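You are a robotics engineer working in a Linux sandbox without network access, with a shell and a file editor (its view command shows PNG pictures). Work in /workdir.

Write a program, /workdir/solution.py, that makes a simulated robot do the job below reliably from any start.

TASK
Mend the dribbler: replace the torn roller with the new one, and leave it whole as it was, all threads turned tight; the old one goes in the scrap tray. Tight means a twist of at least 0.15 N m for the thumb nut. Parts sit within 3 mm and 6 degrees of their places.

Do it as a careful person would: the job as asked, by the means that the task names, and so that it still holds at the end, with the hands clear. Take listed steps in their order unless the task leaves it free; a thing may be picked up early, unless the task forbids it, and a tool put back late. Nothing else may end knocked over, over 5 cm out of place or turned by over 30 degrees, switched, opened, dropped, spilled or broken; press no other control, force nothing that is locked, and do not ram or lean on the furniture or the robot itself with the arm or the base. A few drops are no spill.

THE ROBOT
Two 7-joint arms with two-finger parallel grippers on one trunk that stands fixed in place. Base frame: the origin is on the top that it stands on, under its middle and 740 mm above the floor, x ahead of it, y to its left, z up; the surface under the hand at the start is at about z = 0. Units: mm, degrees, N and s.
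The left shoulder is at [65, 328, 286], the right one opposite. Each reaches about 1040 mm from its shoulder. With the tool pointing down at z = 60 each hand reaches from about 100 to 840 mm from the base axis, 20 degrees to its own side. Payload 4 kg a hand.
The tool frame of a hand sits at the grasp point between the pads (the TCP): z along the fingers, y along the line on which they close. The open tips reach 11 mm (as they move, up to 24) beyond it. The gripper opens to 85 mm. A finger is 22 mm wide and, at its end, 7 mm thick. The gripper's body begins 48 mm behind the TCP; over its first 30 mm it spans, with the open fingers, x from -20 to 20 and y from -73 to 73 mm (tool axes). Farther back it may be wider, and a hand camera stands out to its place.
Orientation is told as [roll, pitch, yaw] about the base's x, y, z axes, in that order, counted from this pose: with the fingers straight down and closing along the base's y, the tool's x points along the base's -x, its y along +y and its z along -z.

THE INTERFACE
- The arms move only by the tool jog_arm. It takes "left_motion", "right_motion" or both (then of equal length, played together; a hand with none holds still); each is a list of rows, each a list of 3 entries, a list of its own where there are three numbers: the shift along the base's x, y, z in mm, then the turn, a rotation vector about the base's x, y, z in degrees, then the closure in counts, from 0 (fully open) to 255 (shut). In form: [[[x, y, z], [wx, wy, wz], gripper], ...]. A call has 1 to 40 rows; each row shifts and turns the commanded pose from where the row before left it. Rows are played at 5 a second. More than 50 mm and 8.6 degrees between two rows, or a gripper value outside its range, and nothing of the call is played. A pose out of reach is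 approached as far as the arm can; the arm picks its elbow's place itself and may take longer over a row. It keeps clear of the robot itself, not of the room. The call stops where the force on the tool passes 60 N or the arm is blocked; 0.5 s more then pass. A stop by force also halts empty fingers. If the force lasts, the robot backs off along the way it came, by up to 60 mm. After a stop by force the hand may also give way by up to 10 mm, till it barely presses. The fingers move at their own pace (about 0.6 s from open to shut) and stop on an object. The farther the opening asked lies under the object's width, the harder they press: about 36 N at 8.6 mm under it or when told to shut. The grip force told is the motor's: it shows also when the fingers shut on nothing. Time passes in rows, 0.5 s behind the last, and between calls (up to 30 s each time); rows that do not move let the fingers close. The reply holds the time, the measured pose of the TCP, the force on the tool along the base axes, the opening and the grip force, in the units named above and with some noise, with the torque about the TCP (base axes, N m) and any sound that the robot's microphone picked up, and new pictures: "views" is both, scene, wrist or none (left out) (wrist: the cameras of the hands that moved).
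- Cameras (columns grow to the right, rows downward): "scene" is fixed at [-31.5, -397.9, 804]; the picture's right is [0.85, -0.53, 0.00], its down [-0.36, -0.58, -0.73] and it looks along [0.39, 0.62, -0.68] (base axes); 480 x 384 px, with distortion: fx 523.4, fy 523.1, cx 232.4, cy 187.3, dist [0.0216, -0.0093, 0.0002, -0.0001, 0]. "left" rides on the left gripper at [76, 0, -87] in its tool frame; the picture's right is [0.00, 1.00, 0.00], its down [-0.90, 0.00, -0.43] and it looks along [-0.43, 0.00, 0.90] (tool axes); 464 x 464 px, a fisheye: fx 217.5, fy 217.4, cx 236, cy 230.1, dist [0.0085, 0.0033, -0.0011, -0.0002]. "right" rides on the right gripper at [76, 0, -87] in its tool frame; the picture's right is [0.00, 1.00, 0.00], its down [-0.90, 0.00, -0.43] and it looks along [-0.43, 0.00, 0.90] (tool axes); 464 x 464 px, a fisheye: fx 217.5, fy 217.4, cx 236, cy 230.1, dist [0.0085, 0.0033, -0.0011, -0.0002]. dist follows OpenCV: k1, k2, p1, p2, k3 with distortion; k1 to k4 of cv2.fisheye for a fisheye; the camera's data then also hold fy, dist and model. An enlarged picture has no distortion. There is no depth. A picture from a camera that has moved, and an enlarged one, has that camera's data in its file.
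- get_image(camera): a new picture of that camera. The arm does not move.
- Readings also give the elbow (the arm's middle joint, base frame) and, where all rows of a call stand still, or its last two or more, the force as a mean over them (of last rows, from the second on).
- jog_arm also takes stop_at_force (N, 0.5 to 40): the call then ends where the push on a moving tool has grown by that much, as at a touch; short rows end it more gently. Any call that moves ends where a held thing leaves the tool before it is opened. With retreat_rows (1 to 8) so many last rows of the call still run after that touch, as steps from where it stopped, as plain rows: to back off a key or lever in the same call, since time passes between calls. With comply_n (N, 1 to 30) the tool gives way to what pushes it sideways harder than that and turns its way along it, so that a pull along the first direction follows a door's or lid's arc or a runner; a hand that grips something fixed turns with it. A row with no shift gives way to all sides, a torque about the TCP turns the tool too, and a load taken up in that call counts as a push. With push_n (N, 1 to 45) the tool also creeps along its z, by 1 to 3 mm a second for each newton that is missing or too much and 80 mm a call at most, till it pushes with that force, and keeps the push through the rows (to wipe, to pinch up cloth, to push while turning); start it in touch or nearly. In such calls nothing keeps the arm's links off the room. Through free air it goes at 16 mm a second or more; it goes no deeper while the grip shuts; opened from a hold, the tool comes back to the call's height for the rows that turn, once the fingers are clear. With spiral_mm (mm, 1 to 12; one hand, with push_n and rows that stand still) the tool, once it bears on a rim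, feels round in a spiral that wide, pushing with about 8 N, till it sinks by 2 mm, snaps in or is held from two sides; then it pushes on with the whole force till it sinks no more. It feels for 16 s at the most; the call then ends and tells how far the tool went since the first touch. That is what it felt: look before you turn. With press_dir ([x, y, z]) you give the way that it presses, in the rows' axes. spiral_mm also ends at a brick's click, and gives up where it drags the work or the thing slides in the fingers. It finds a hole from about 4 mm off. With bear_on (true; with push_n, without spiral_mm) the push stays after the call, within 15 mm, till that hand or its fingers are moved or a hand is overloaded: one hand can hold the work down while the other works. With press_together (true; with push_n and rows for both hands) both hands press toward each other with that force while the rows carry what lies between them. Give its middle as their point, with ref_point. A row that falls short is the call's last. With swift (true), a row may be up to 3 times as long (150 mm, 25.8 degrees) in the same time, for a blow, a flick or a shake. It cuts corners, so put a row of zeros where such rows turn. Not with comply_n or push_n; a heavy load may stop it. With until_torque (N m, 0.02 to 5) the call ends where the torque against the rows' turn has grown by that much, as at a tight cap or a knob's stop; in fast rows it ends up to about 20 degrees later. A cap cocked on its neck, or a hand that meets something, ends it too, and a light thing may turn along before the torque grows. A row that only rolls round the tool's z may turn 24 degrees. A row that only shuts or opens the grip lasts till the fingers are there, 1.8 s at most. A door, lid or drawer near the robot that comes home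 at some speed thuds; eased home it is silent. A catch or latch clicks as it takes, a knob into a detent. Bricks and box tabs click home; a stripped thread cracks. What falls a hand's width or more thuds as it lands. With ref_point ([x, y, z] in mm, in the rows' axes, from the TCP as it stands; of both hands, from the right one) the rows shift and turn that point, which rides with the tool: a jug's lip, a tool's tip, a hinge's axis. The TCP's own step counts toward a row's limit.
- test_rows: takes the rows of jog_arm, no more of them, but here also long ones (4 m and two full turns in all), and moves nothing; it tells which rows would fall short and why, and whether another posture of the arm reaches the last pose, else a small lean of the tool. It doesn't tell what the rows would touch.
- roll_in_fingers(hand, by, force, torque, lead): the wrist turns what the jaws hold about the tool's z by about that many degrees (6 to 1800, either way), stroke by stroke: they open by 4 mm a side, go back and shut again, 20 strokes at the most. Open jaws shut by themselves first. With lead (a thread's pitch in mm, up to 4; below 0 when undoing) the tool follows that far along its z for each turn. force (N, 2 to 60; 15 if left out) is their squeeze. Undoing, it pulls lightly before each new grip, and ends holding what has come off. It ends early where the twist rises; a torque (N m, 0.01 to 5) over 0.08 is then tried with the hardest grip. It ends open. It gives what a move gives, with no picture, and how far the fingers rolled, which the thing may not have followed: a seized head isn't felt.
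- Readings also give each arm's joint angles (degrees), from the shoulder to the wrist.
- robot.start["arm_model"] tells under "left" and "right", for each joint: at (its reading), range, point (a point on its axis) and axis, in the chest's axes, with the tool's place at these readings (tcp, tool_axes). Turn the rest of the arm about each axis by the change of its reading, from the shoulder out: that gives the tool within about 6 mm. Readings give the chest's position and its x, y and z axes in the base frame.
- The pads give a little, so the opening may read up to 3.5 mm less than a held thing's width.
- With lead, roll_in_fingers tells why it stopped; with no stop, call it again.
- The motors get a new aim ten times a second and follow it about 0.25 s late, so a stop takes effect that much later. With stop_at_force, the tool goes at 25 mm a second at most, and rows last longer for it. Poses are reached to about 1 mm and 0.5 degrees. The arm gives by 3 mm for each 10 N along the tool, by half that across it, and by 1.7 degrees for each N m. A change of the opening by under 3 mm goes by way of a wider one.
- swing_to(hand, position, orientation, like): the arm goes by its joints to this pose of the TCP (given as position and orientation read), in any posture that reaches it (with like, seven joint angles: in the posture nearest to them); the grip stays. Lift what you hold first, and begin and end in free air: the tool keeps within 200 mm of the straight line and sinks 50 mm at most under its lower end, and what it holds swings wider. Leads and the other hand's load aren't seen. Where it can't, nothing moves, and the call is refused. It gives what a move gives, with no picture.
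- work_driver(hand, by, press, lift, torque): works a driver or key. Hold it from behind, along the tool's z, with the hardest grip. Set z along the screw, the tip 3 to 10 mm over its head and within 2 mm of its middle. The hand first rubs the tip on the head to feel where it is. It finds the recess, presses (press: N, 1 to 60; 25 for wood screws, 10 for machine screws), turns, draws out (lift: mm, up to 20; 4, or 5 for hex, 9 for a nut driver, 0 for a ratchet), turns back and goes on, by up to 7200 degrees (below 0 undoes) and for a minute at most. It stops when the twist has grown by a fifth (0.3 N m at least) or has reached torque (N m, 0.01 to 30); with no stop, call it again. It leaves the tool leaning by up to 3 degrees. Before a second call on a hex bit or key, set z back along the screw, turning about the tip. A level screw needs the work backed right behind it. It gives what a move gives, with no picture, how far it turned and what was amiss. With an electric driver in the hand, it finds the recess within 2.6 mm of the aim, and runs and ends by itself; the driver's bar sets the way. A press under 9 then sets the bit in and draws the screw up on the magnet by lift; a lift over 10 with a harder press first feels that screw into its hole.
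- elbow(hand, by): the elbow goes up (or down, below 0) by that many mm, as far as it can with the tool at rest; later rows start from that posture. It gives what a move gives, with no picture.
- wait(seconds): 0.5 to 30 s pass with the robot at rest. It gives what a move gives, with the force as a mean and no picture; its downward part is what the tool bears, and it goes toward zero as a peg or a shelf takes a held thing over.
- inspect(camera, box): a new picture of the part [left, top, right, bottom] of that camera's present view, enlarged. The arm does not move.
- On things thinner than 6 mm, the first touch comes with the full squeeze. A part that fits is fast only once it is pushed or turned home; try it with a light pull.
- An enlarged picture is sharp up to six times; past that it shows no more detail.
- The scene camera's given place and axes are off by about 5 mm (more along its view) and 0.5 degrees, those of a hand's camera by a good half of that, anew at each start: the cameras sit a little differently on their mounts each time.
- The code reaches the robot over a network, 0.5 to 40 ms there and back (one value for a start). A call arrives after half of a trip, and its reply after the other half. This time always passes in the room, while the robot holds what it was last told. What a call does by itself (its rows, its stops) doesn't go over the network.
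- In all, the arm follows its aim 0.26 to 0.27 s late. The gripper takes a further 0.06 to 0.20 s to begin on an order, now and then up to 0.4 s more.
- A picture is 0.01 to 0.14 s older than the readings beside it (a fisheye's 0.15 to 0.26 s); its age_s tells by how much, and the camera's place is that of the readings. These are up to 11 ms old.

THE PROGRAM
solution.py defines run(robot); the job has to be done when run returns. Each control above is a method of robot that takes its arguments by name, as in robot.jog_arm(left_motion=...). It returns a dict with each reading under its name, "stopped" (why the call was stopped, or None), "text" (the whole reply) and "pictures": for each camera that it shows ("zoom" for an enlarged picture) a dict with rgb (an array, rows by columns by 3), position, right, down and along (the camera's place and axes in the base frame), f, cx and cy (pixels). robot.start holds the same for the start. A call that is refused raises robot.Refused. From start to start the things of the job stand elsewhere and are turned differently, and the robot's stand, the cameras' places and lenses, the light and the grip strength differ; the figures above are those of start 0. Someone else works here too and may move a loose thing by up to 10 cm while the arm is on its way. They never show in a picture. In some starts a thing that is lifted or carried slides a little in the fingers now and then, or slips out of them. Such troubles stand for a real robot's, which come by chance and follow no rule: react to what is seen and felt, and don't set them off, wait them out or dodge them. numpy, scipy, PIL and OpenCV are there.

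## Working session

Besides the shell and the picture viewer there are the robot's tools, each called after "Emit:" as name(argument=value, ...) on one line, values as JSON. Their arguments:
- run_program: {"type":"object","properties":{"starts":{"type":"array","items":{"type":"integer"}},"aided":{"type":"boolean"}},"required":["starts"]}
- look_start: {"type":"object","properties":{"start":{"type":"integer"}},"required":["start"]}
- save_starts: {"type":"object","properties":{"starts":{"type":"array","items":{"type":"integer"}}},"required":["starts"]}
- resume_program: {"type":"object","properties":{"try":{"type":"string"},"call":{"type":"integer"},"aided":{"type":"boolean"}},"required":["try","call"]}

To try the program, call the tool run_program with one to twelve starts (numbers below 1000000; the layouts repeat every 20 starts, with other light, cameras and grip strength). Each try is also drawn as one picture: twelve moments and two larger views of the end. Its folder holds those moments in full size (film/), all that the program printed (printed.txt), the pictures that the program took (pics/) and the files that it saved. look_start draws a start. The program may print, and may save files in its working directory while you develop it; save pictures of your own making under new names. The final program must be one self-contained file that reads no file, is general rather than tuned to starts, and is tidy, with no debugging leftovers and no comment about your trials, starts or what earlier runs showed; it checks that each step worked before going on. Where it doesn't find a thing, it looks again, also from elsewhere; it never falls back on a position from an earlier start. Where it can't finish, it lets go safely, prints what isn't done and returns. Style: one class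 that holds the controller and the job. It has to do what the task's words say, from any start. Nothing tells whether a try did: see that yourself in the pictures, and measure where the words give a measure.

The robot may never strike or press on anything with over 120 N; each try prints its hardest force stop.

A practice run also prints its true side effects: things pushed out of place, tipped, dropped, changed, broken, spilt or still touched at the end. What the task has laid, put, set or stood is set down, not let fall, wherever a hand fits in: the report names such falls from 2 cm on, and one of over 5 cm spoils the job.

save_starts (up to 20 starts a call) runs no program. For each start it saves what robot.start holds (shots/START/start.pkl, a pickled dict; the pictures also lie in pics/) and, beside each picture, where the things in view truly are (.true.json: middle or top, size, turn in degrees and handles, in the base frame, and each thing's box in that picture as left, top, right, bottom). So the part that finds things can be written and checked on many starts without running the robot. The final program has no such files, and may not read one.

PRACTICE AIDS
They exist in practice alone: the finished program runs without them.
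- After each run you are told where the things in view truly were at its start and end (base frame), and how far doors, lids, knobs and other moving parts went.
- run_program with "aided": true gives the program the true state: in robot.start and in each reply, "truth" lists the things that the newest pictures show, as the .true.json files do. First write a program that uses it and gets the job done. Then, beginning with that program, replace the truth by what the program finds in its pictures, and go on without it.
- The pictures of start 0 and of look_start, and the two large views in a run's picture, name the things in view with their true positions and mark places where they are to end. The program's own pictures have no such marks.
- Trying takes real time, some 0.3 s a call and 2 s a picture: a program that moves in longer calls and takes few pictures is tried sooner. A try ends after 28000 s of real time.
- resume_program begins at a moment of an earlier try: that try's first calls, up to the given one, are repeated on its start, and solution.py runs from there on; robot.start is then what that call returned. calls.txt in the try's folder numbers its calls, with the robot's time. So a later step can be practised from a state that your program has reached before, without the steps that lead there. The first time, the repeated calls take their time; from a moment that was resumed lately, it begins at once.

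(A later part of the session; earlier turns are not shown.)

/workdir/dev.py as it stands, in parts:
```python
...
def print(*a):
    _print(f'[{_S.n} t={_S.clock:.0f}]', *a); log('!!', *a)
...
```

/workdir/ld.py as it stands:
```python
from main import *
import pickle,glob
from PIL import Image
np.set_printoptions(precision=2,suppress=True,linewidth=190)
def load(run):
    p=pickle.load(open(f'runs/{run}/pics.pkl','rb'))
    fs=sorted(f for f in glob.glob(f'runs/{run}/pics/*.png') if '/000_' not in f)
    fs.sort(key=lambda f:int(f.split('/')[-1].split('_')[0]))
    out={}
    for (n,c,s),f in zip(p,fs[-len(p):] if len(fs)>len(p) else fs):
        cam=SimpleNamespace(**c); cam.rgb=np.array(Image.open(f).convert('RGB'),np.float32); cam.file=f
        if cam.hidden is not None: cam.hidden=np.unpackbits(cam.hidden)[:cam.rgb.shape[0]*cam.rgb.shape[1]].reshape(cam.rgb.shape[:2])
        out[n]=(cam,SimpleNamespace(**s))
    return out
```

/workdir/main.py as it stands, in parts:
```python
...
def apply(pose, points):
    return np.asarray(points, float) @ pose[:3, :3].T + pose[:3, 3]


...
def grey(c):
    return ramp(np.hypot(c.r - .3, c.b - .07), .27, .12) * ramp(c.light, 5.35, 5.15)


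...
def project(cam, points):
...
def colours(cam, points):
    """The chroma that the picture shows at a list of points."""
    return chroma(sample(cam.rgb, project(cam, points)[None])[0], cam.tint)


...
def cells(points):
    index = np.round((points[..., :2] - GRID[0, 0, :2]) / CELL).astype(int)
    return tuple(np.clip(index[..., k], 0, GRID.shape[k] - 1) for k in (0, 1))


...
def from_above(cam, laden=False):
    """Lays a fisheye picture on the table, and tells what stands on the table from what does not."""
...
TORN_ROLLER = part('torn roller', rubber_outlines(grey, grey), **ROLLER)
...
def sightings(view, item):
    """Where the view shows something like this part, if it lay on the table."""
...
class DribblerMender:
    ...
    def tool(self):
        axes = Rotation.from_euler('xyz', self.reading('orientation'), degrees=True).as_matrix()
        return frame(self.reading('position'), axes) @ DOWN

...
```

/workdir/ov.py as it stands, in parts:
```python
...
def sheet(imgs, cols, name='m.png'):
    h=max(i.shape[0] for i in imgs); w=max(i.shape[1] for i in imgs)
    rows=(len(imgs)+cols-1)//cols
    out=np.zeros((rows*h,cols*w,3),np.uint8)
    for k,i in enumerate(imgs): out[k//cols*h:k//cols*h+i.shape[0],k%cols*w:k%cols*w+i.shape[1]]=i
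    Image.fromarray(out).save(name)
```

```bash
cd /workdir && cat ov.py; cat > t31.py <<'EOF'
# list the pictures in which the torn roller lies on or near the dribbler but not in its seat
from ld import *
import sys
out=[]
for run in sorted(glob.glob('runs/02[0-4]_start*')):
    run=run.split('/')[1]
    try: D=load(run)
    except Exception as e: print(run,e); continue
    last=None
    for n,(cam,s) in D.items():
        if cam.dist is None or s.load or s.dribbler is None: continue
        t=[t for t in s.truth if t['name']=='torn roller']
        if not t: continue
        t=t[0]; c=np.array(t['centre']); l=apply(inv(s.dribbler),c)
        if abs(l[0])<90 and abs(l[1])<120 and norm(l-[-11,0,40])>3:
            key=tuple(np.round(c/4))
            if key!=last: print(run,n,l.round(),t.get('yaw'),t.get('tilt'))
            last=key
EOF
python3 t31.py; python3 - <<'EOF'
import sys; sys.path.insert(0,'/workdir')
from ld import *
D=load('024_start13'); print([ (n,c.dist is None) for n,(c,s) in D.items() if 330<n<420]); print([s.truth for n,(c,s) in D.items() if 337<n<345][0])
EOF
```

```text
from ld import *
def overlay(cam, pose, outlines, extra=None, reach=6, scale=1):
    img=np.ascontiguousarray(cam.rgb.clip(0,255).astype(np.uint8))
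    if scale!=1: img=cv2.resize(img,None,fx=scale,fy=scale,interpolation=cv2.INTER_CUBIC)
    S=lambda p: tuple(int(round(v)) for v in (np.array(p)+.5)*scale-.5)
    for o in outlines:
        px=project(cam,apply(pose,o.rim(cam,pose)))
        for a,b in zip(px,np.roll(px,-1,0)): cv2.line(img,S(a),S(b),(0,255,255),1)
        pts,n,m,_=trace(cam,pose,o,reach)
        for p in m: cv2.circle(img,S(p),1,(255,0,255),-1)
    if cam.hidden is not None:
        h=cv2.resize(cam.hidden,img.shape[1::-1],interpolation=cv2.INTER_NEAREST)
        cs=cv2.findContours(h,cv2.RETR_LIST,cv2.CHAIN_APPROX_NONE)[0]; cv2.drawContours(img,cs,-1,(255,255,0),1)
    return img
def sheet(imgs, cols, name='m.png'):
    h=max(i.shape[0] for i in imgs); w=max(i.shape[1] for i in imgs)
    rows=(len(imgs)+cols-1)//cols
    out=np.zeros((rows*h,cols*w,3),np.uint8)
    for k,i in enumerate(imgs): out[k//cols*h:k//cols*h+i.shape[0],k%cols*w:k%cols*w+i.shape[1]]=i
    Image.fromarray(out).save(name)
020_start0 8 [-2.  3. 40.] -90.0 0
020_start1 7 [-9.  3. 40.] -90.0 0
020_start1 145 [  75. -107.    9.] -110.0 90
020_start10 6 [-7. -1. 40.] -90.0 0
020_start10 144 [ -3. -35.  53.] -92.0 35
020_start10 152 [-12. -29.  44.] -83.0 75
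020_start12 6 [-3.  1. 40.] -45.0 0
020_start16 7 [-14.   4.  40.] -90.0 0
020_start16 143 [  30. -117.   23.] -91.0 15
020_start18 7 [-10.  -4.  40.] -90.0 0
020_start2 5 [-8.  1. 40.] -45.0 0
020_start3 6 [-4.  0. 40.] -90.0 0
020_start7 6 [-13.   5.  40.] -90.0 0
020_start7 146 [ 24. -88.  29.] -84.0 149
020_start9 163 [ 80. -51.   9.] -54.0 51
021_start16 [Errno 2] No such file or directory: 'runs/021_start16/pics.pkl'
022_start12 [Errno 2] No such file or directory: 'runs/022_start12/pics.pkl'
023_start10 [Errno 2] No such file or directory: 'runs/023_start10/pics.pkl'
024_start0 8 [-2.  3. 40.] -90.0 0
024_start0 494 [-31.  -2.  33.] -28.0 147
024_start1 7 [-9.  3. 40.] -90.0 0
024_start1 337 [ 62. -51.   9.] -83.0 0
024_start10 6 [-7. -1. 40.] -90.0 0
024_start10 512 [-36. -38.  18.] -99.0 54
024_start10 556 [-34. -38.  18.] -99.0 61
024_start10 638 [-13. -22.  40.] -81.0 144
024_start10 1012 [ -8. -16.  40.] -72.0 140
024_start10 1158 [ -8. -13.  38.] -70.0 144
024_start10 1241 [-9. -7. 37.] -71.0 146
024_start10 1277 [-15.  -3.  32.] -52.0 157
024_start10 1353 [-19.  -6.  31.] -38.0 158
024_start10 1389 [-20.  -8.  31.] -33.0 158
024_start10 1461 [-22.  -9.  31.] -27.0 153
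024_start11 634 [-47. -43.  18.] -91.0 9
024_start11 690 [-42. -27.  18.] -90.0 1
024_start11 716 [-49. -40.  18.] -91.0 0
024_start12 6 [-3.  1. 40.] -45.0 0
024_start12 653 [ 84. -91.   9.] -41.0 17
024_start12 710 [-12.   1.  45.] -44.0 79
024_start13 6 [-8. -1. 40.] -90.0 0
024_start13 339 [-20.  -6.  33.] -70.0 141
024_start13 715 [-20.  -2.  29.] -77.0 142
024_start16 7 [-14.   4.  40.] -90.0 0
024_start16 669 [ 65. -85.  15.] -127.0 159
024_start16 694 [-65. -19.  14.] -106.0 9
024_start2 5 [-8.  1. 40.] -45.0 0
024_start2 741 [-12.  -6.  47.] -45.0 19
024_start4 419 [-10.  -1.  45.] -88.0 79
024_start5 6 [-6. -1. 40.] -90.0 0
024_start5 336 [  36. -104.   22.] -93.0 31
[(334, True), (339, False), (345, True), (350, True), (352, False), (354, False), (356, False), (358, False), (360, False), (365, True), (368, True), (382, False), (384, False), (386, False), (388, False), (390, False), (394, False), (396, False), (398, False), (401, False), (404, False), (406, False), (408, False), (410, False), (412, False), (416, False), (418, False)]
[{'name': 'new roller', 'centre': [326.0, -30.0, 9.0], 'size': [97.0, 18.0, 18.0], 'yaw': -179.0, 'tilt': 56, 'foot_top_z': [-3.0, 22.0]}, {'name': 'bearing bridge', 'centre': [208.0, 130.0, 13.0], 'size': [108.0, 46.0, 25.0], 'yaw': -89.0, 'tilt': 0, 'foot_top_z': [0.0, 25.0]}, {'name': 'thumb nut', 'centre': [251.0, 129.0, 7.0], 'size': [24.0, 24.0, 14.0], 'yaw': -27.0, 'tilt': 0, 'foot_top_z': [0.0, 14.0]}, {'name': 'thumb nut', 'centre': [248.0, 50.0, 7.0], 'size': [24.0, 24.0, 14.0], 'yaw': -84.0, 'tilt': 0, 'foot_top_z': [0.0, 14.0]}, {'name': 'torn roller', 'centre': [340.0, 94.0, 33.0], 'size': [97.0, 18.0, 18.0], 'yaw': -70.0, 'tilt': 141, 'foot_top_z': [2.0, 64.0]}, {'name': 'scrap', 'top': [445.0, -135.0, 4.0], 'size': [154.0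, 94.0], 'yaw': -90.0}, {'name': 'leaflet', 'centre': [585.0, 185.0, 133.0], 'size': [420.0, 193.0, 265.0], 'yaw': -85.0, 'tilt': 0, 'foot_top_z': [0.0, 265.0]}, {'name': 'roller rest', 'centre': [300.0, -90.0, 6.0], 'size': [70.0, 100.0, 11.0], 'yaw': -90.0, 'tilt': 0, 'foot_top_z': [0.0, 11.0]}, {'name': 'scrap tray', 'centre': [445.0, -135.0, 15.0], 'size': [160.0, 100.0, 30.0], 'yaw': -90.0, 'tilt': 0, 'foot_top_z': [0.0, 30.0]}]
```

```bash
cd /workdir && cat > t32.py <<'EOF'
from ov import *
cases=[('020_start10',144),('020_start10',152),('024_start0',494),('024_start10',512),('024_start10',638),('024_start10',1277),('024_start11',634),('024_start13',339),('024_start13',715),('024_start2',741),('024_start4',419),('024_start1',337),('020_start9',163),('024_start16',694),('024_start13',588),('024_start6',372)]
ims=[]; cache={}
for run,n in cases:
    D=cache.setdefault(run,None) or load(run); cache[run]=D
    n=min((k for k in D if D[k][0].dist is not None),key=lambda k:abs(k-n))
    cam,s=D[n]
    g=np.stack(np.meshgrid(np.arange(-100,100,.625),np.arange(-100,100,.625),[30.],indexing='ij'),-1)[:,:,0]
    im=np.ascontiguousarray(cv2.remap(cam.rgb,*np.moveaxis(project(cam,apply(s.dribbler,g)).astype(np.float32),-1,0),cv2.INTER_CUBIC).clip(0,255).astype(np.uint8))
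    cv2.putText(im,f'{run} {n}',(3,14),0,.5,(255,255,255),1); ims.append(im)
sheet(ims,4)
EOF
python3 t32.py
```

```text
bash:  7634 Killed                     python3 t32.py
```

View /workdir/m.png

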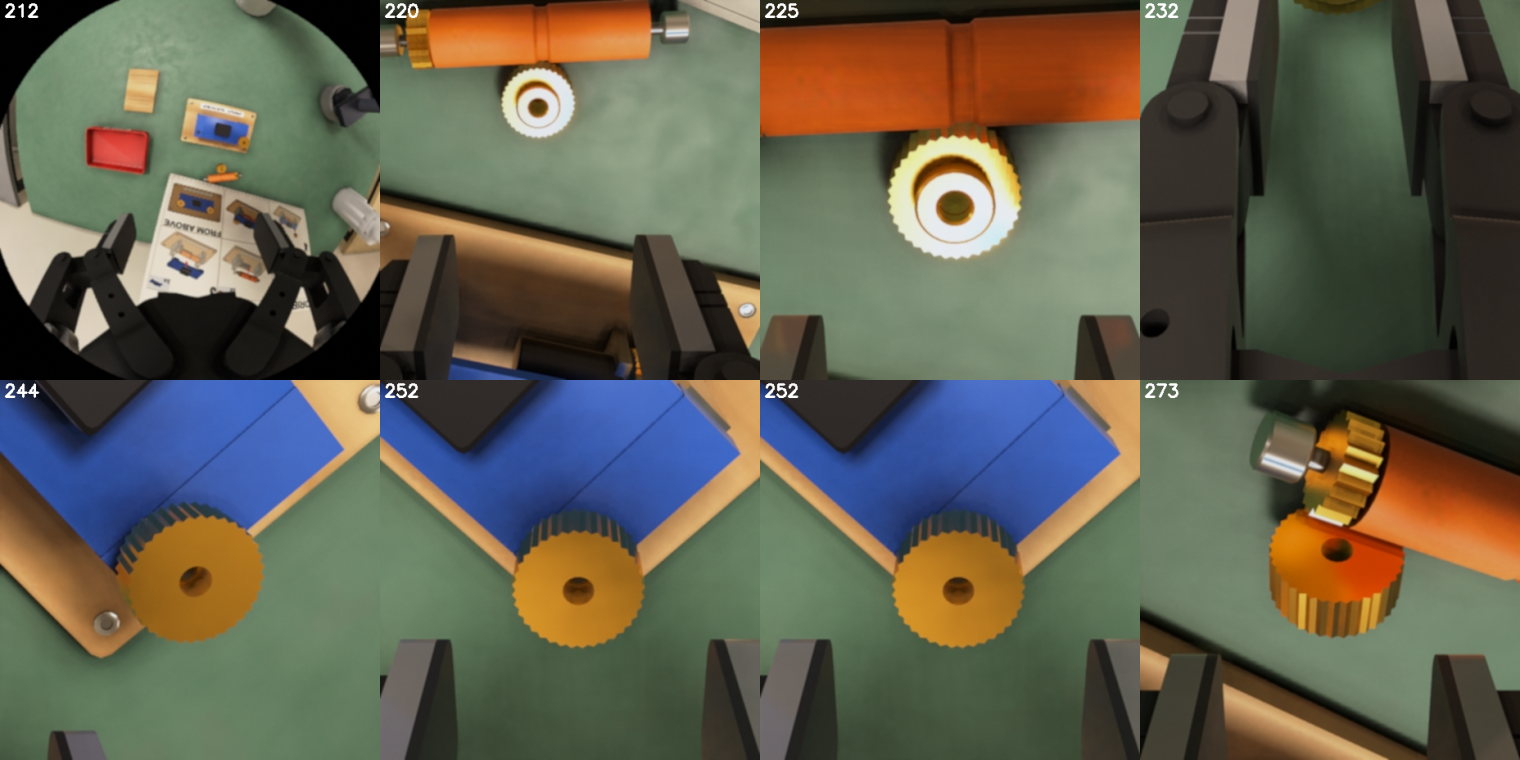

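```bash
cd /workdir && free -g | head -2; python3 - <<'EOF'
s=open('ld.py').read()
s=s.replace("def load(run):","def load(run, want=None):").replace("        cam=SimpleNamespace(**c);","        if want and not want(n,c): continue\n        cam=SimpleNamespace(**c);")
open('ld.py','w').write(s)
s=open('t32.py').read()
s=s.replace("D=cache.setdefault(run,None) or load(run); cache[run]=D","D=load(run,lambda k,c: c['dist'] is not None and abs(k-n)<30)")
open('t32.py','w').write(s)
EOF
python3 t32.py
```

```text
               total        used        free      shared  buff/cache   available
Mem:               3           0           3           0           0           3
```

View /workdir/m.png

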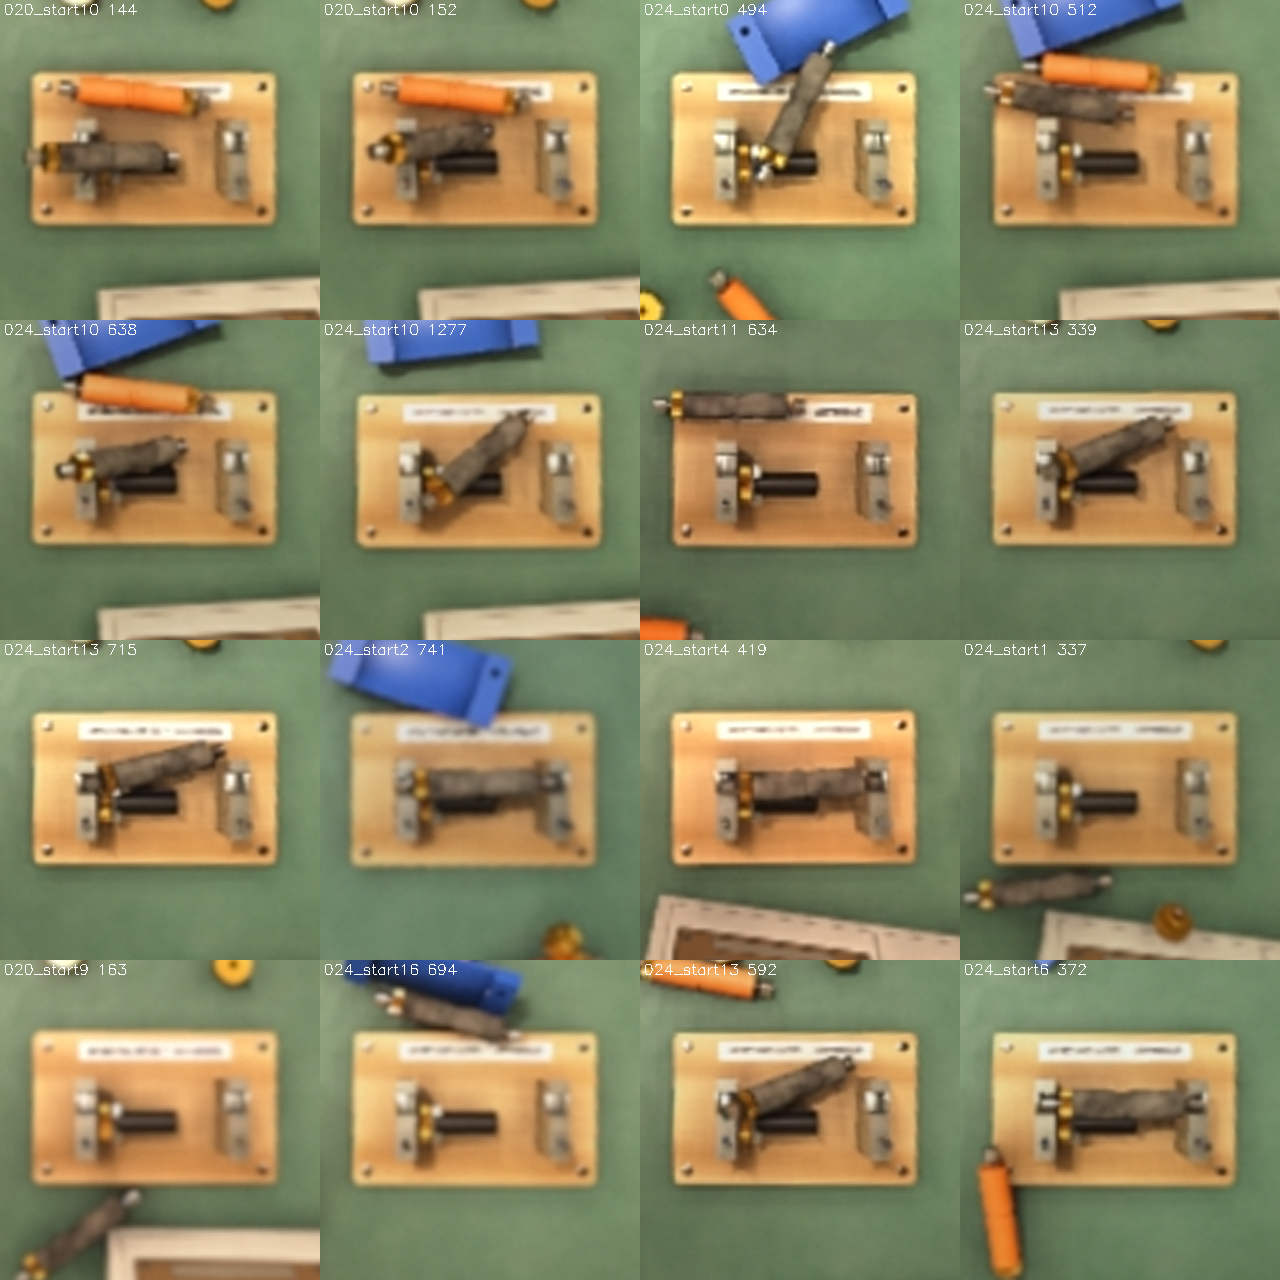

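```bash
cd /workdir && cat > mk2.py <<'EOF'
# top views and close pairs with the torn roller loose
from ld import *
import re
tops=[]; pairs=[]
for run in sorted(glob.glob('runs/0[12]*_start*')):
    run=run.split('/')[1]
    try:
        log=open(f'runs/{run}/log.txt').read().split('\n'); pickle.load(open(f'runs/{run}/pics.pkl','rb'))
    except Exception as e: continue
    # calls made within a search for the torn roller
    want=set(); inside=None; loc=[]; cur=None
    for l in log:
        d=len(l)-len(l.lstrip())
        if inside is not None and d<=inside and l.strip(): inside=None
        if inside is None and re.match(r'\s*> (fetch|pick_up) torn',l): inside=d; continue
        if inside is not None:
            if '> locate torn' in l: cur=[]; loc.append(cur)
            m=re.match(r'\s*#(\d+) (get_image|inspect)',l)
            if m:
                want.add(int(m[1]))
                if m[2]=='inspect' and cur is not None and len(cur)<2: cur.append(int(m[1]))
    if not want: continue
    D=load(run,lambda n,c:n in want)
    seen={}
    for n,(cam,s) in D.items():
        cam.rgb=cam.rgb.astype(np.uint8)
        t=[t for t in s.truth if t['name']=='torn roller']
        s.t=t[0] if t else None
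        if cam.dist is not None:
            key=(tuple(np.round(cam.pose[:3,3]/20)),tuple(np.round(cam.pose[:3,0]*3)),str(s.t and np.round(np.array(s.t['centre'])/3)))
            if key not in seen: seen[key]=1; tops.append((run,n,cam,s))
    for c in loc:
        if len(c)==2 and all(k in D for k in c):
            s=D[c[1]][1]
            prev=[k for k in D if k<c[0] and D[k][0].dist is not None]
            key=(tuple(np.round(s.tool[:3,3]/8)),str(s.t and np.round(np.array(s.t['centre'])/3)))
            if s.t and prev and key not in seen and norm(s.tool[:2,3]-s.t['centre'][:2])<70:
                seen[key]=1; pairs.append((run,c[1],[D[k][0] for k in c],s,D[max(prev)][0]))
    print(run,len(tops),len(pairs),flush=True)
pickle.dump(tops,open('torn_tops.pkl','wb')); pickle.dump(pairs,open('torn_pairs.pkl','wb'))
EOF
python3 mk2.py; ls -la torn_*.pkl
```

```text
018_start0 1 1
018_start1 2 2
018_start2 3 3
019_start14 28 4
019_start6 37 6
019_start8 38 7
020_start0 41 8
020_start1 42 9
020_start10 47 9
020_start16 48 10
020_start7 51 11
020_start9 76 11
024_start0 92 14
024_start1 95 19
024_start10 123 24
024_start11 128 29
024_start12 138 34
024_start13 155 34
024_start16 165 38
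024_start17 184 38
024_start2 188 39
024_start4 206 44
024_start5 207 44
024_start6 227 44
-rw-r--r-- 1 agent agent 104343917 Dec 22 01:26 torn_pairs.pkl
-rw-r--r-- 1 agent agent 147051689 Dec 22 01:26 torn_tops.pkl
```

```bash
cd /workdir && cat > t33.py <<'EOF'
from ov import *
import sys
tops=pickle.load(open('torn_tops.pkl','rb'))
def bars(view):
    c=view.c
    body=(grey(c)*view.seen).astype(np.float32)
    return body
ims=[]
for run,n,cam,s in tops:
    if not s.t: continue
    cam.rgb=cam.rgb.astype(np.float32)
    p=np.array(s.t['centre']); v=from_above(cam)
    q=v.eye+(p-v.eye)*v.eye[2]/(v.eye[2]-p[2]); i,j=cells(q)
    if not v.seen[i,j]: cam.rgb=None; continue
    c=colours(cam,[p+[dx,dy,5] for dx in(-3,0,3) for dy in (-3,0,3)])
    m=colours(cam,apply(s.dribbler,[[3,y,30] for y in range(-20,8,3)]))
    f=sightings(v,TORN_ROLLER)
    print(run,n,p,'r %.2f b %.2f l %.2f'%(np.median(c.r),np.median(c.b),np.median(c.light)),'| motor r %.2f b %.2f l %.2f'%(np.median(m.r),np.median(m.b),np.median(m.light)),'table %.2f'%np.median(v.c.light[v.bare]),'found',[int(norm(x[:2,3]-q[:2])) for x in f])
    cam.rgb=None
EOF
python3 t33.py
```

```text
018_start0 174 [400.   3.  15.] r 0.31 b 0.05 l 4.69 | motor r 0.30 b 0.10 l 4.42 table 5.10 found [7]
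018_start1 158 [395. -18.  11.] r 0.32 b 0.05 l 4.57 | motor r 0.33 b 0.10 l 4.13 table 4.89 found [434, 13]
018_start2 163 [ 499. -182.   29.] r 0.33 b 0.04 l 4.93 | motor r 0.34 b 0.05 l 4.14 table 4.96 found [11]
019_start14 163 [444.  20.   9.] r 0.32 b 0.06 l 4.64 | motor r 0.34 b 0.08 l 4.16 table 4.97 found [782]
019_start14 166 [444.  20.   9.] r 0.30 b 0.05 l 4.73 | motor r 0.33 b 0.05 l 4.02 table 4.98 found [98]
019_start14 169 [444.  20.   9.] r 0.31 b 0.06 l 4.80 | motor r 0.28 b 0.13 l 4.41 table 4.96 found []
019_start14 171 [444.  20.   9.] r 0.30 b 0.05 l 4.64 | motor r 0.36 b 0.03 l 4.14 table 4.93 found [330]
019_start14 173 [444.  20.   9.] r 0.32 b 0.05 l 4.71 | motor r 0.32 b 0.07 l 4.24 table 5.01 found [456]
019_start14 177 [444.  20.   9.] r 0.30 b 0.05 l 4.81 | motor r 0.39 b -0.04 l 3.92 table 4.89 found [680]
019_start14 179 [444.  20.   9.] r 0.31 b 0.05 l 4.96 | motor r 0.36 b 0.02 l 4.02 table 5.05 found [9]
019_start14 181 [444.  20.   9.] r 0.30 b 0.06 l 4.87 | motor r 0.39 b -0.04 l 4.14 table 4.90 found [81]
019_start14 192 [444.  20.   9.] r 0.30 b 0.07 l 4.73 | motor r 0.30 b 0.13 l 4.33 table 4.79 found []
019_start14 210 [444.  20.   9.] r 0.31 b 0.05 l 4.74 | motor r 0.31 b 0.11 l 4.29 table 4.97 found [786]
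019_start14 214 [444.  20.   9.] r 0.32 b 0.06 l 4.69 | motor r 0.29 b 0.14 l 4.41 table 4.93 found []
019_start14 238 [444.  20.   9.] r 0.31 b 0.07 l 4.74 | motor r 0.31 b 0.11 l 4.31 table 4.83 found []
019_start14 256 [444.  20.   9.] r 0.31 b 0.06 l 4.68 | motor r 0.35 b 0.05 l 3.90 table 4.94 found [95]
019_start14 274 [444.  20.   9.] r 0.18 b 0.04 l 4.75 | motor r 0.42 b -0.12 l 5.35 table 4.74 found [159]
019_start14 292 [444.  20.   9.] r 0.31 b 0.06 l 4.63 | motor r 0.37 b 0.03 l 4.22 table 5.01 found [287]
019_start14 306 [444.  20.   9.] r 0.17 b 0.04 l 4.78 | motor r 0.41 b -0.12 l 5.39 table 4.77 found []
019_start14 409 [444.  20.   9.] r 0.30 b 0.05 l 4.93 | motor r 0.54 b -0.33 l 3.96 table 4.98 found []
019_start14 411 [444.  20.   9.] r 0.31 b 0.06 l 4.92 | motor r 0.33 b 0.04 l 4.07 table 4.99 found [9]
019_start14 428 [444.  20.   9.] r 0.31 b 0.05 l 4.61 | motor r 0.28 b 0.14 l 4.59 table 4.93 found []
019_start6 160 [414. -66.  35.] r 0.34 b 0.04 l 4.64 | motor r 0.33 b 0.09 l 4.15 table 4.93 found [13]
019_start6 176 [414. -66.  35.] r 0.33 b 0.04 l 4.72 | motor r 0.32 b 0.09 l 4.12 table 4.95 found [13]
019_start6 294 [414. -66.  35.] r 0.33 b 0.04 l 4.73 | motor r 0.32 b 0.05 l 3.86 table 4.95 found [12]
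019_start6 296 [414. -66.  35.] r 0.33 b 0.05 l 4.68 | motor r 0.29 b 0.12 l 4.20 table 4.90 found [13]
019_start6 298 [414. -66.  35.] r 0.36 b 0.05 l 4.65 | motor r 0.35 b 0.06 l 4.20 table 4.86 found [403]
019_start6 300 [414. -66.  35.] r 0.33 b 0.05 l 4.67 | motor r 0.31 b 0.11 l 4.26 table 4.94 found [14, 501]
019_start6 304 [414. -66.  35.] r 0.35 b 0.06 l 4.73 | motor r 0.42 b -0.13 l 3.85 table 4.95 found [336, 12]
019_start6 306 [414. -66.  35.] r 0.34 b 0.05 l 4.73 | motor r 0.30 b 0.12 l 4.28 table 5.00 found []
019_start6 320 [414. -66.  35.] r 0.33 b 0.05 l 4.72 | motor r 0.30 b 0.12 l 4.22 table 4.90 found [12]
019_start8 174 [442. -49.   9.] r 0.31 b 0.03 l 4.82 | motor r 0.32 b 0.10 l 4.46 table 5.09 found [6]
020_start0 176 [564. -48.   9.] r 0.31 b 0.03 l 4.74 | motor r 0.33 b 0.08 l 4.25 table 5.07 found []
020_start0 178 [564. -48.   9.] r 0.31 b 0.03 l 4.82 | motor r 0.34 b 0.04 l 4.15 table 5.10 found [145]
020_start0 180 [564. -48.   9.] r 0.31 b 0.04 l 4.86 | motor r 0.30 b 0.11 l 4.72 table 5.08 found [8]
020_start1 153 [435.  -7.   9.] r 0.32 b 0.03 l 4.44 | motor r 0.36 b 0.05 l 3.95 table 4.89 found [12]
020_start10 152 [348.  71.  44.] r 0.34 b 0.02 l 4.66 | motor r 0.32 b 0.11 l 4.07 table 5.05 found []
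020_start10 154 [348.  71.  44.] r 0.33 b 0.03 l 4.78 | motor r 0.33 b 0.10 l 3.98 table 5.05 found []
020_start10 156 [348.  71.  44.] r 0.34 b 0.02 l 4.58 | motor r 0.29 b 0.15 l 4.14 table 4.96 found []
020_start10 158 [348.  71.  44.] r 0.35 b 0.03 l 4.58 | motor r 0.35 b 0.06 l 4.24 table 4.95 found [449]
020_start16 151 [390. -17.  23.] r 0.32 b 0.03 l 4.78 | motor r 0.33 b 0.07 l 4.23 table 5.04 found [10]
020_start7 154 [384.  12.  29.] r 0.30 b 0.05 l 4.42 | motor r 0.33 b 0.08 l 4.06 table 4.92 found [803]
020_start7 156 [384.  12.  29.] r 0.33 b 0.03 l 4.36 | motor r 0.36 b 0.04 l 3.72 table 4.81 found [298, 410]
020_start7 158 [384.  12.  29.] r 0.32 b 0.03 l 4.37 | motor r 0.28 b 0.15 l 4.64 table 4.86 found [16]
020_start9 171 [440.  49.   9.] r 0.32 b 0.05 l 4.66 | motor r 0.34 b 0.07 l 4.34 table 4.97 found []
020_start9 173 [440.  49.   9.] r 0.31 b 0.05 l 4.52 | motor r 0.38 b 0.03 l 4.08 table 4.86 found [639, 449, 397]
020_start9 175 [440.  49.   9.] r 0.29 b 0.04 l 4.59 | motor r 0.46 b -0.14 l 4.47 table 4.78 found []
020_start9 187 [440.  49.   9.] r 0.31 b 0.06 l 4.59 | motor r 0.36 b 0.05 l 4.13 table 4.95 found []
020_start9 189 [440.  49.   9.] r 0.32 b 0.06 l 4.60 | motor r 0.31 b 0.11 l 4.35 table 4.93 found []
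020_start9 191 [440.  49.   9.] r 0.30 b 0.05 l 4.52 | motor r 0.32 b 0.09 l 4.49 table 4.90 found []
020_start9 193 [440.  49.   9.] r 0.32 b 0.06 l 4.54 | motor r 0.33 b 0.09 l 4.33 table 4.92 found []
020_start9 197 [440.  49.   9.] r 0.30 b 0.06 l 4.61 | motor r 0.44 b -0.12 l 4.16 table 4.93 found []
020_start9 199 [440.  49.   9.] r 0.31 b 0.06 l 4.67 | motor r 0.38 b -0.01 l 4.19 table 4.93 found []
020_start9 206 [440.  49.   9.] r 0.21 b 0.12 l 5.51 | motor r 0.32 b 0.04 l 4.81 table 4.96 found []
020_start9 217 [440.  49.   9.] r 0.31 b 0.05 l 4.62 | motor r 0.32 b 0.09 l 4.31 table 4.93 found []
020_start9 247 [440.  49.   9.] r 0.30 b 0.05 l 4.54 | motor r 0.45 b -0.14 l 4.08 table 4.88 found []
020_start9 249 [440.  49.   9.] r 0.30 b 0.06 l 4.79 | motor r 0.39 b -0.01 l 4.25 table 5.04 found []
020_start9 265 [440.  49.   9.] r 0.30 b 0.04 l 4.81 | motor r 0.32 b 0.09 l 4.42 table 5.00 found [7, 505]
020_start9 270 [440.  49.   9.] r 0.31 b 0.04 l 4.53 | motor r 0.31 b 0.11 l 4.54 table 4.84 found []
020_start9 325 [440.  49.   9.] r 0.30 b 0.06 l 4.83 | motor r 0.36 b 0.01 l 4.29 table 4.99 found [7]
024_start0 494 [329.  98.  33.] r 0.30 b 0.04 l 4.93 | motor r 0.35 b 0.05 l 4.29 table 5.12 found [228]
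024_start0 509 [329.  98.  33.] r 0.33 b 0.00 l 4.88 | motor r 0.38 b -0.16 l 4.65 table 5.03 found []
024_start0 511 [329.  98.  33.] r 0.31 b 0.04 l 4.78 | motor r 0.32 b 0.10 l 4.48 table 5.07 found []
024_start0 513 [329.  98.  33.] r 0.31 b 0.04 l 4.84 | motor r 0.34 b 0.02 l 4.34 table 5.12 found [463]
024_start0 515 [329.  98.  33.] r 0.30 b 0.04 l 4.89 | motor r 0.35 b 0.04 l 4.23 table 5.02 found [311]
024_start0 519 [329.  98.  33.] r 0.33 b 0.00 l 5.08 | motor r 0.44 b -0.36 l 5.02 table 5.17 found [409]
024_start0 521 [329.  98.  33.] r 0.31 b 0.04 l 5.04 | motor r 0.43 b -0.16 l 4.87 table 5.19 found []
024_start0 531 [329.  98.  33.] r 0.36 b -0.04 l 5.00 | motor r 0.39 b -0.07 l 4.69 table 5.01 found []
024_start0 533 [329.  98.  33.] r 0.38 b -0.06 l 5.10 | motor r 0.38 b -0.23 l 4.40 table 5.04 found []
024_start0 537 [329.  98.  33.] r 0.30 b 0.03 l 4.89 | motor r 0.53 b -0.39 l 4.32 table 4.96 found []
024_start0 545 [329.  98.  33.] r 0.30 b 0.05 l 4.98 | motor r 0.33 b 0.12 l 4.67 table 5.09 found []
024_start0 574 [398. -29.  26.] r 0.30 b 0.01 l 4.50 | motor r 0.31 b 0.07 l 4.22 table 5.06 found [14]
024_start0 599 [206.  23.   9.] r 0.30 b 0.04 l 4.88 | motor r 0.31 b 0.08 l 4.31 table 5.08 found [849, 7]
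024_start1 337 [422.  49.   9.] r 0.31 b 0.05 l 4.66 | motor r 0.32 b 0.10 l 4.13 table 4.88 found [364, 98]
024_start1 392 [422.  49.   9.] r 0.31 b 0.04 l 4.70 | motor r 0.33 b 0.09 l 4.15 table 4.90 found [98]
024_start1 422 [422.  49.   9.] r 0.31 b 0.06 l 4.82 | motor r 0.38 b 0.02 l 4.72 table 4.94 found [737]
024_start10 512 [324.  62.  18.] r 0.33 b 0.04 l 4.60 | motor r 0.33 b 0.09 l 4.22 table 5.04 found []
024_start10 514 [324.  62.  18.] r 0.34 b 0.06 l 4.62 | motor r 0.36 b 0.06 l 4.04 table 5.04 found []
024_start10 516 [324.  62.  18.] r 0.34 b 0.03 l 4.50 | motor r 0.32 b 0.10 l 4.36 table 5.08 found []
024_start10 518 [324.  62.  18.] r 0.34 b 0.04 l 4.60 | motor r 0.40 b -0.01 l 4.20 table 4.97 found [341, 9, 426]
024_start10 556 [326.  62.  18.] r 0.34 b 0.06 l 4.56 | motor r 0.35 b 0.08 l 4.09 table 4.96 found [7]
024_start10 575 [326.  62.  18.] r 0.34 b 0.06 l 4.61 | motor r 0.34 b 0.07 l 4.24 table 5.04 found []
024_start10 577 [326.  62.  18.] r 0.34 b 0.05 l 4.50 | motor r 0.37 b 0.03 l 3.96 table 4.96 found []
024_start10 579 [326.  62.  18.] r 0.34 b 0.04 l 4.48 | motor r 0.32 b 0.11 l 4.26 table 5.00 found []
024_start10 581 [326.  62.  18.] r 0.34 b 0.07 l 4.56 | motor r 0.36 b 0.05 l 4.25 table 4.98 found [8, 428]
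024_start10 613 [192. -22.   9.] r 0.30 b 0.05 l 4.98 | motor r 0.35 b 0.07 l 4.31 table 5.06 found [10]
024_start10 638 [347.  78.  40.] r 0.33 b 0.03 l 4.65 | motor r 0.33 b 0.11 l 4.05 table 4.96 found []
024_start10 640 [347.  78.  40.] r 0.31 b 0.04 l 4.73 | motor r 0.39 b 0.03 l 3.87 table 4.99 found []
024_start10 642 [347.  78.  40.] r 0.32 b 0.02 l 4.71 | motor r 0.30 b 0.13 l 4.29 table 5.09 found []
024_start10 644 [347.  78.  40.] r 0.32 b 0.03 l 4.59 | motor r 0.34 b 0.07 l 4.23 table 4.94 found [453]
024_start10 646 [347.  78.  40.] r 0.33 b 0.03 l 4.76 | motor r 0.30 b 0.12 l 4.28 table 5.04 found []
024_start10 650 [347.  78.  40.] r 0.31 b 0.05 l 4.85 | motor r 0.53 b -0.33 l 4.25 table 5.07 found []
024_start10 652 [347.  78.  40.] r 0.30 b 0.05 l 4.86 | motor r 0.37 b 0.03 l 4.05 table 5.07 found []
024_start10 654 [347.  78.  40.] r 0.34 b 0.04 l 4.85 | motor r 0.39 b -0.01 l 4.29 table 5.05 found []
024_start10 662 [347.  78.  40.] r 0.32 b 0.03 l 4.79 | motor r 0.46 b -0.19 l 4.14 table 5.01 found []
024_start10 665 [347.  78.  40.] r 0.32 b 0.02 l 4.64 | motor r 0.34 b 0.05 l 4.28 table 4.97 found []
024_start10 670 [347.  78.  40.] r 0.32 b 0.03 l 4.79 | motor r 0.46 b -0.19 l 4.53 table 4.98 found []
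024_start10 689 [347.  78.  40.] r 0.32 b 0.04 l 4.82 | motor r 0.38 b 0.03 l 4.02 table 5.04 found []
024_start10 709 [347.  78.  40.] r 0.32 b 0.03 l 4.76 | motor r 0.33 b 0.11 l 4.21 table 5.05 found []
024_start10 728 [347.  78.  40.] r 0.33 b 0.02 l 4.63 | motor r 0.30 b 0.13 l 4.20 table 5.00 found []
024_start10 796 [347.  78.  40.] r 0.32 b 0.05 l 4.76 | motor r 0.37 b 0.05 l 3.93 table 5.02 found []
024_start10 914 [347.  78.  40.] r 0.32 b 0.04 l 4.66 | motor r 0.35 b 0.05 l 4.34 table 4.98 found []
024_start11 634 [313.  57.  18.] r 0.32 b 0.06 l 4.80 | motor r 0.32 b 0.13 l 4.29 table 4.88 found [785, 11]
024_start11 664 [ 437. -134.    9.] r 0.32 b 0.06 l 4.63 | motor r 0.32 b 0.12 l 4.27 table 4.92 found [10]
024_start11 690 [318.  73.  18.] r 0.32 b 0.06 l 4.83 | motor r 0.33 b 0.11 l 4.20 table 4.90 found [759, 209, 11]
024_start11 716 [311.  60.  18.] r 0.33 b 0.06 l 4.79 | motor r 0.33 b 0.10 l 4.10 table 4.85 found [779, 224, 11]
024_start11 745 [ 428. -138.    9.] r 0.32 b 0.04 l 4.54 | motor r 0.34 b 0.10 l 4.13 table 4.87 found [197, 11]
024_start12 653 [ 485. -139.    9.] r 0.31 b 0.04 l 4.95 | motor r 0.31 b 0.09 l 4.30 table 4.97 found [7, 434]
024_start12 683 [ 352. -392.    9.] r 0.29 b 0.04 l 4.93 | motor r 0.32 b 0.07 l 4.22 table 4.92 found [285]
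024_start12 685 [ 352. -392.    9.] r 0.29 b 0.03 l 4.80 | motor r 0.34 b 0.05 l 3.89 table 4.82 found [7]
024_start12 710 [ 351. -142.   45.] r 0.31 b 0.03 l 4.74 | motor r 0.30 b 0.11 l 4.07 table 4.93 found [311]
024_start12 712 [ 351. -142.   45.] r 0.32 b 0.03 l 4.68 | motor r 0.33 b 0.09 l 3.64 table 4.89 found []
024_start12 714 [ 351. -142.   45.] r 0.33 b 0.02 l 4.71 | motor r 0.29 b 0.13 l 4.16 table 4.88 found []
024_start12 716 [ 351. -142.   45.] r 0.31 b 0.03 l 4.68 | motor r 0.39 b -0.03 l 4.07 table 4.88 found [6]
024_start12 742 [ 485. -195.    9.] r 0.31 b 0.02 l 4.71 | motor r 0.32 b 0.06 l 4.12 table 4.91 found [12, 418]
024_start12 771 [ 540. -390.    9.] r 0.29 b 0.03 l 4.85 | motor r 0.30 b 0.11 l 4.35 table 4.94 found [16, 606, 470]
024_start13 339 [340.  94.  33.] r 0.31 b 0.03 l 4.68 | motor r 0.32 b 0.10 l 4.09 table 4.89 found [194]
024_start13 354 [340.  94.  33.] r 0.31 b 0.01 l 4.83 | motor r 0.33 b 0.10 l 3.91 table 5.01 found []
024_start13 356 [340.  94.  33.] r 0.32 b 0.02 l 4.77 | motor r 0.28 b 0.14 l 4.37 table 5.06 found []
024_start13 358 [340.  94.  33.] r 0.32 b 0.03 l 4.68 | motor r 0.31 b 0.12 l 4.43 table 4.97 found [466]
024_start13 360 [340.  94.  33.] r 0.32 b 0.03 l 4.83 | motor r 0.31 b 0.12 l 4.14 table 5.07 found [161]
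024_start13 394 [340.  94.  33.] r 0.32 b 0.05 l 5.03 | motor r 0.39 b -0.05 l 4.59 table 5.05 found []
024_start13 396 [340.  94.  33.] r 0.32 b 0.04 l 4.91 | motor r 0.42 b -0.04 l 3.96 table 4.96 found []
024_start13 401 [340.  94.  33.] r 0.30 b -0.00 l 4.74 | motor r 0.33 b 0.09 l 4.21 table 4.95 found []
024_start13 471 [340.  94.  33.] r 0.32 b 0.03 l 4.71 | motor r 0.28 b 0.15 l 4.26 table 5.00 found []
024_start13 486 [340.  94.  33.] r 0.31 b -0.00 l 4.74 | motor r 0.38 b 0.01 l 4.13 table 4.90 found [205]
024_start13 499 [340.  94.  33.] r 0.32 b 0.03 l 4.83 | motor r 0.35 b 0.08 l 3.91 table 5.00 found []
024_start13 540 [340.  94.  33.] r 0.32 b 0.03 l 4.77 | motor r 0.30 b 0.13 l 4.73 table 4.91 found []
024_start13 542 [340.  94.  33.] r 0.34 b 0.02 l 4.93 | motor r 0.28 b 0.15 l 4.79 table 4.99 found []
024_start13 547 [340.  94.  33.] r 0.32 b 0.03 l 4.77 | motor r 0.45 b -0.01 l 4.55 table 4.99 found []
024_start16 593 [349. 100.  40.] r 0.30 b 0.04 l 4.95 | motor r 0.33 b 0.10 l 4.06 table 5.05 found [480]
024_start16 595 [349. 100.  40.] r 0.31 b 0.04 l 5.09 | motor r 0.35 b 0.05 l 4.03 table 5.16 found [218]
024_start16 612 [349. 100.  40.] r 0.32 b 0.04 l 4.85 | motor r 0.31 b 0.14 l 4.10 table 5.03 found [266]
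024_start16 625 [349. 100.  40.] r 0.31 b 0.05 l 5.03 | motor r 0.33 b 0.08 l 4.15 table 5.10 found [245, 480]
024_start16 640 [349. 100.  40.] r 0.30 b 0.04 l 5.01 | motor r 0.37 b 0.03 l 3.89 table 5.09 found []
024_start16 642 [349. 100.  40.] r 0.33 b 0.04 l 4.94 | motor r 0.29 b 0.14 l 4.27 table 5.13 found []
024_start16 644 [349. 100.  40.] r 0.31 b 0.05 l 4.91 | motor r 0.42 b -0.06 l 4.17 table 5.06 found [15]
024_start16 669 [425.  15.  15.] r 0.32 b 0.02 l 4.66 | motor r 0.33 b 0.09 l 4.38 table 5.09 found [240, 9, 458]
024_start16 694 [295.  81.  14.] r 0.32 b 0.06 l 4.86 | motor r 0.32 b 0.09 l 4.35 table 5.04 found [8, 430]
024_start16 723 [480.  79.   9.] r 0.31 b 0.03 l 4.77 | motor r 0.31 b 0.09 l 4.32 table 5.05 found [11, 543]
024_start17 327 [299.  50.  40.] r 0.34 b 0.05 l 4.57 | motor r 0.35 b 0.08 l 3.70 table 4.68 found []
024_start17 329 [299.  50.  40.] r 0.34 b 0.06 l 4.71 | motor r 0.38 b 0.03 l 3.71 table 4.80 found []
024_start17 331 [299.  50.  40.] r 0.33 b 0.04 l 4.67 | motor r 0.31 b 0.13 l 3.86 table 4.81 found [420]
024_start17 333 [299.  50.  40.] r 0.33 b 0.06 l 4.66 | motor r 0.39 b 0.01 l 4.11 table 4.75 found []
024_start17 335 [299.  50.  40.] r 0.33 b 0.06 l 4.70 | motor r 0.31 b 0.11 l 3.92 table 4.79 found [466]
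024_start17 339 [299.  50.  40.] r 0.34 b 0.05 l 4.72 | motor r 0.41 b -0.09 l 3.83 table 4.74 found []
024_start17 341 [299.  50.  40.] r 0.33 b 0.04 l 4.83 | motor r 0.36 b 0.05 l 3.76 table 4.84 found []
024_start17 352 [299.  50.  40.] r 0.32 b 0.07 l 4.81 | motor r 0.32 b 0.11 l 4.25 table 4.88 found []
024_start17 355 [299.  50.  40.] r 0.34 b 0.05 l 4.77 | motor r 0.32 b 0.13 l 4.00 table 4.80 found []
024_start17 361 [299.  50.  40.] r 0.32 b 0.06 l 4.70 | motor r 0.47 b -0.13 l 4.32 table 4.85 found []
024_start17 423 [299.  50.  40.] r 0.33 b 0.04 l 4.85 | motor r 0.34 b 0.07 l 3.82 table 4.85 found []
024_start17 467 [299.  50.  40.] r 0.33 b 0.06 l 4.65 | motor r 0.32 b 0.10 l 3.82 table 4.77 found [465]
024_start17 491 [299.  50.  40.] r 0.34 b 0.04 l 4.61 | motor r 0.31 b 0.15 l 4.48 table 4.77 found []
024_start17 520 [299.  50.  40.] r 0.34 b 0.05 l 4.80 | motor r 0.37 b 0.06 l 3.76 table 4.82 found []
024_start2 716 [159. -62.   9.] r 0.29 b 0.03 l 4.79 | motor r 0.31 b 0.07 l 4.25 table 4.97 found [4]
024_start2 741 [ 321. -111.   47.] r 0.30 b 0.02 l 4.84 | motor r 0.33 b 0.06 l 3.81 table 4.95 found []
024_start2 743 [ 321. -111.   47.] r 0.30 b 0.03 l 4.85 | motor r 0.37 b -0.02 l 3.74 table 4.97 found []
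024_start2 745 [ 321. -111.   47.] r 0.31 b 0.03 l 4.81 | motor r 0.31 b 0.11 l 3.84 table 4.94 found [180]
024_start4 333 [283. -30.   9.] r 0.30 b 0.06 l 5.04 | motor r 0.31 b 0.11 l 4.28 table 4.96 found []
024_start4 336 [283. -30.   9.] r 0.31 b 0.05 l 5.04 | motor r 0.33 b 0.06 l 3.95 table 5.05 found [4]
024_start4 366 [228.  20.   9.] r 0.30 b 0.06 l 5.18 | motor r 0.32 b 0.08 l 4.33 table 5.06 found [3]
024_start4 393 [398. -33.  27.] r 0.33 b 0.05 l 4.64 | motor r 0.31 b 0.10 l 4.29 table 5.04 found [14]
024_start4 419 [350.  99.  45.] r 0.32 b 0.05 l 4.85 | motor r 0.36 b 0.04 l 3.71 table 4.98 found []
024_start4 421 [350.  99.  45.] r 0.32 b 0.04 l 5.02 | motor r 0.43 b -0.07 l 3.75 table 5.08 found []
024_start4 423 [350.  99.  45.] r 0.32 b 0.03 l 4.69 | motor r 0.29 b 0.13 l 3.68 table 4.92 found [708]
024_start4 425 [350.  99.  45.] r 0.32 b 0.04 l 4.77 | motor r 0.36 b 0.01 l 4.37 table 4.98 found [477]
024_start4 427 [350.  99.  45.] r 0.32 b 0.04 l 4.81 | motor r 0.29 b 0.15 l 3.68 table 4.93 found [329]
024_start4 431 [350.  99.  45.] r 0.33 b 0.03 l 4.98 | motor r 0.42 b -0.10 l 4.90 table 5.05 found []
024_start4 433 [350.  99.  45.] r 0.32 b 0.05 l 4.91 | motor r 0.51 b -0.23 l 3.74 table 4.99 found []
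024_start4 435 [350.  99.  45.] r 0.32 b 0.04 l 5.00 | motor r 0.52 b -0.39 l 3.81 table 5.02 found []
024_start4 443 [350.  99.  45.] r 0.34 b 0.07 l 4.91 | motor r 0.50 b -0.16 l 4.47 table 4.83 found []
024_start4 446 [350.  99.  45.] r 0.34 b 0.07 l 4.92 | motor r 0.41 b -0.03 l 4.17 table 4.80 found []
024_start4 452 [350.  99.  45.] r 0.36 b 0.05 l 4.87 | motor r 0.49 b -0.15 l 4.73 table 4.87 found []
024_start4 485 [240.  27.   9.] r 0.30 b 0.05 l 5.04 | motor r 0.30 b 0.11 l 4.39 table 4.99 found [11]
024_start5 336 [396.  -4.  22.] r 0.32 b 0.04 l 4.54 | motor r 0.33 b 0.09 l 4.02 table 4.93 found [142, 14, 445]
024_start6 372 [349. 100.  40.] r 0.32 b 0.05 l 4.73 | motor r 0.32 b 0.11 l 3.99 table 4.95 found []
024_start6 374 [349. 100.  40.] r 0.32 b 0.05 l 4.72 | motor r 0.33 b 0.07 l 3.63 table 4.91 found []
024_start6 376 [349. 100.  40.] r 0.33 b 0.04 l 4.55 | motor r 0.30 b 0.17 l 3.79 table 4.92 found [672]
024_start6 378 [349. 100.  40.] r 0.32 b 0.05 l 4.61 | motor r 0.40 b -0.03 l 4.01 table 4.88 found [478]
024_start6 380 [349. 100.  40.] r 0.32 b 0.05 l 4.64 | motor r 0.33 b 0.13 l 3.76 table 4.92 found [326]
024_start6 384 [349. 100.  40.] r 0.32 b 0.04 l 4.73 | motor r 0.42 b -0.11 l 4.28 table 5.00 found [381]
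024_start6 386 [349. 100.  40.] r 0.33 b 0.06 l 4.68 | motor r 0.35 b 0.01 l 3.64 table 4.95 found []
024_start6 388 [349. 100.  40.] r 0.34 b 0.03 l 4.72 | motor r 0.40 b -0.05 l 3.78 table 4.95 found [238]
024_start6 391 [349. 100.  40.] r 0.31 b 0.06 l 4.74 | motor r 0.34 b 0.07 l 4.15 table 4.93 found [778]
024_start6 396 [349. 100.  40.] r 0.32 b 0.05 l 4.72 | motor r 0.35 b 0.02 l 3.66 table 4.95 found []
024_start6 418 [349. 100.  40.] r 0.32 b 0.05 l 4.81 | motor r 0.32 b 0.09 l 4.76 table 4.96 found [6]
024_start6 423 [349. 100.  40.] r 0.33 b 0.04 l 4.63 | motor r 0.29 b 0.15 l 4.57 table 4.85 found []
024_start6 426 [349. 100.  40.] r 0.32 b 0.05 l 4.69 | motor r 0.31 b 0.11 l 3.89 table 4.96 found []
024_start6 581 [349. 100.  40.] r 0.32 b 0.05 l 4.73 | motor r 0.36 b 0.01 l 3.66 table 4.99 found []
024_start6 625 [349. 100.  40.] r 0.32 b 0.05 l 4.81 | motor r 0.31 b 0.14 l 4.51 table 4.90 found []
024_start6 629 [349. 100.  40.] r 0.31 b 0.06 l 4.98 | motor r 0.37 b 0.01 l 4.66 table 4.93 found []
```

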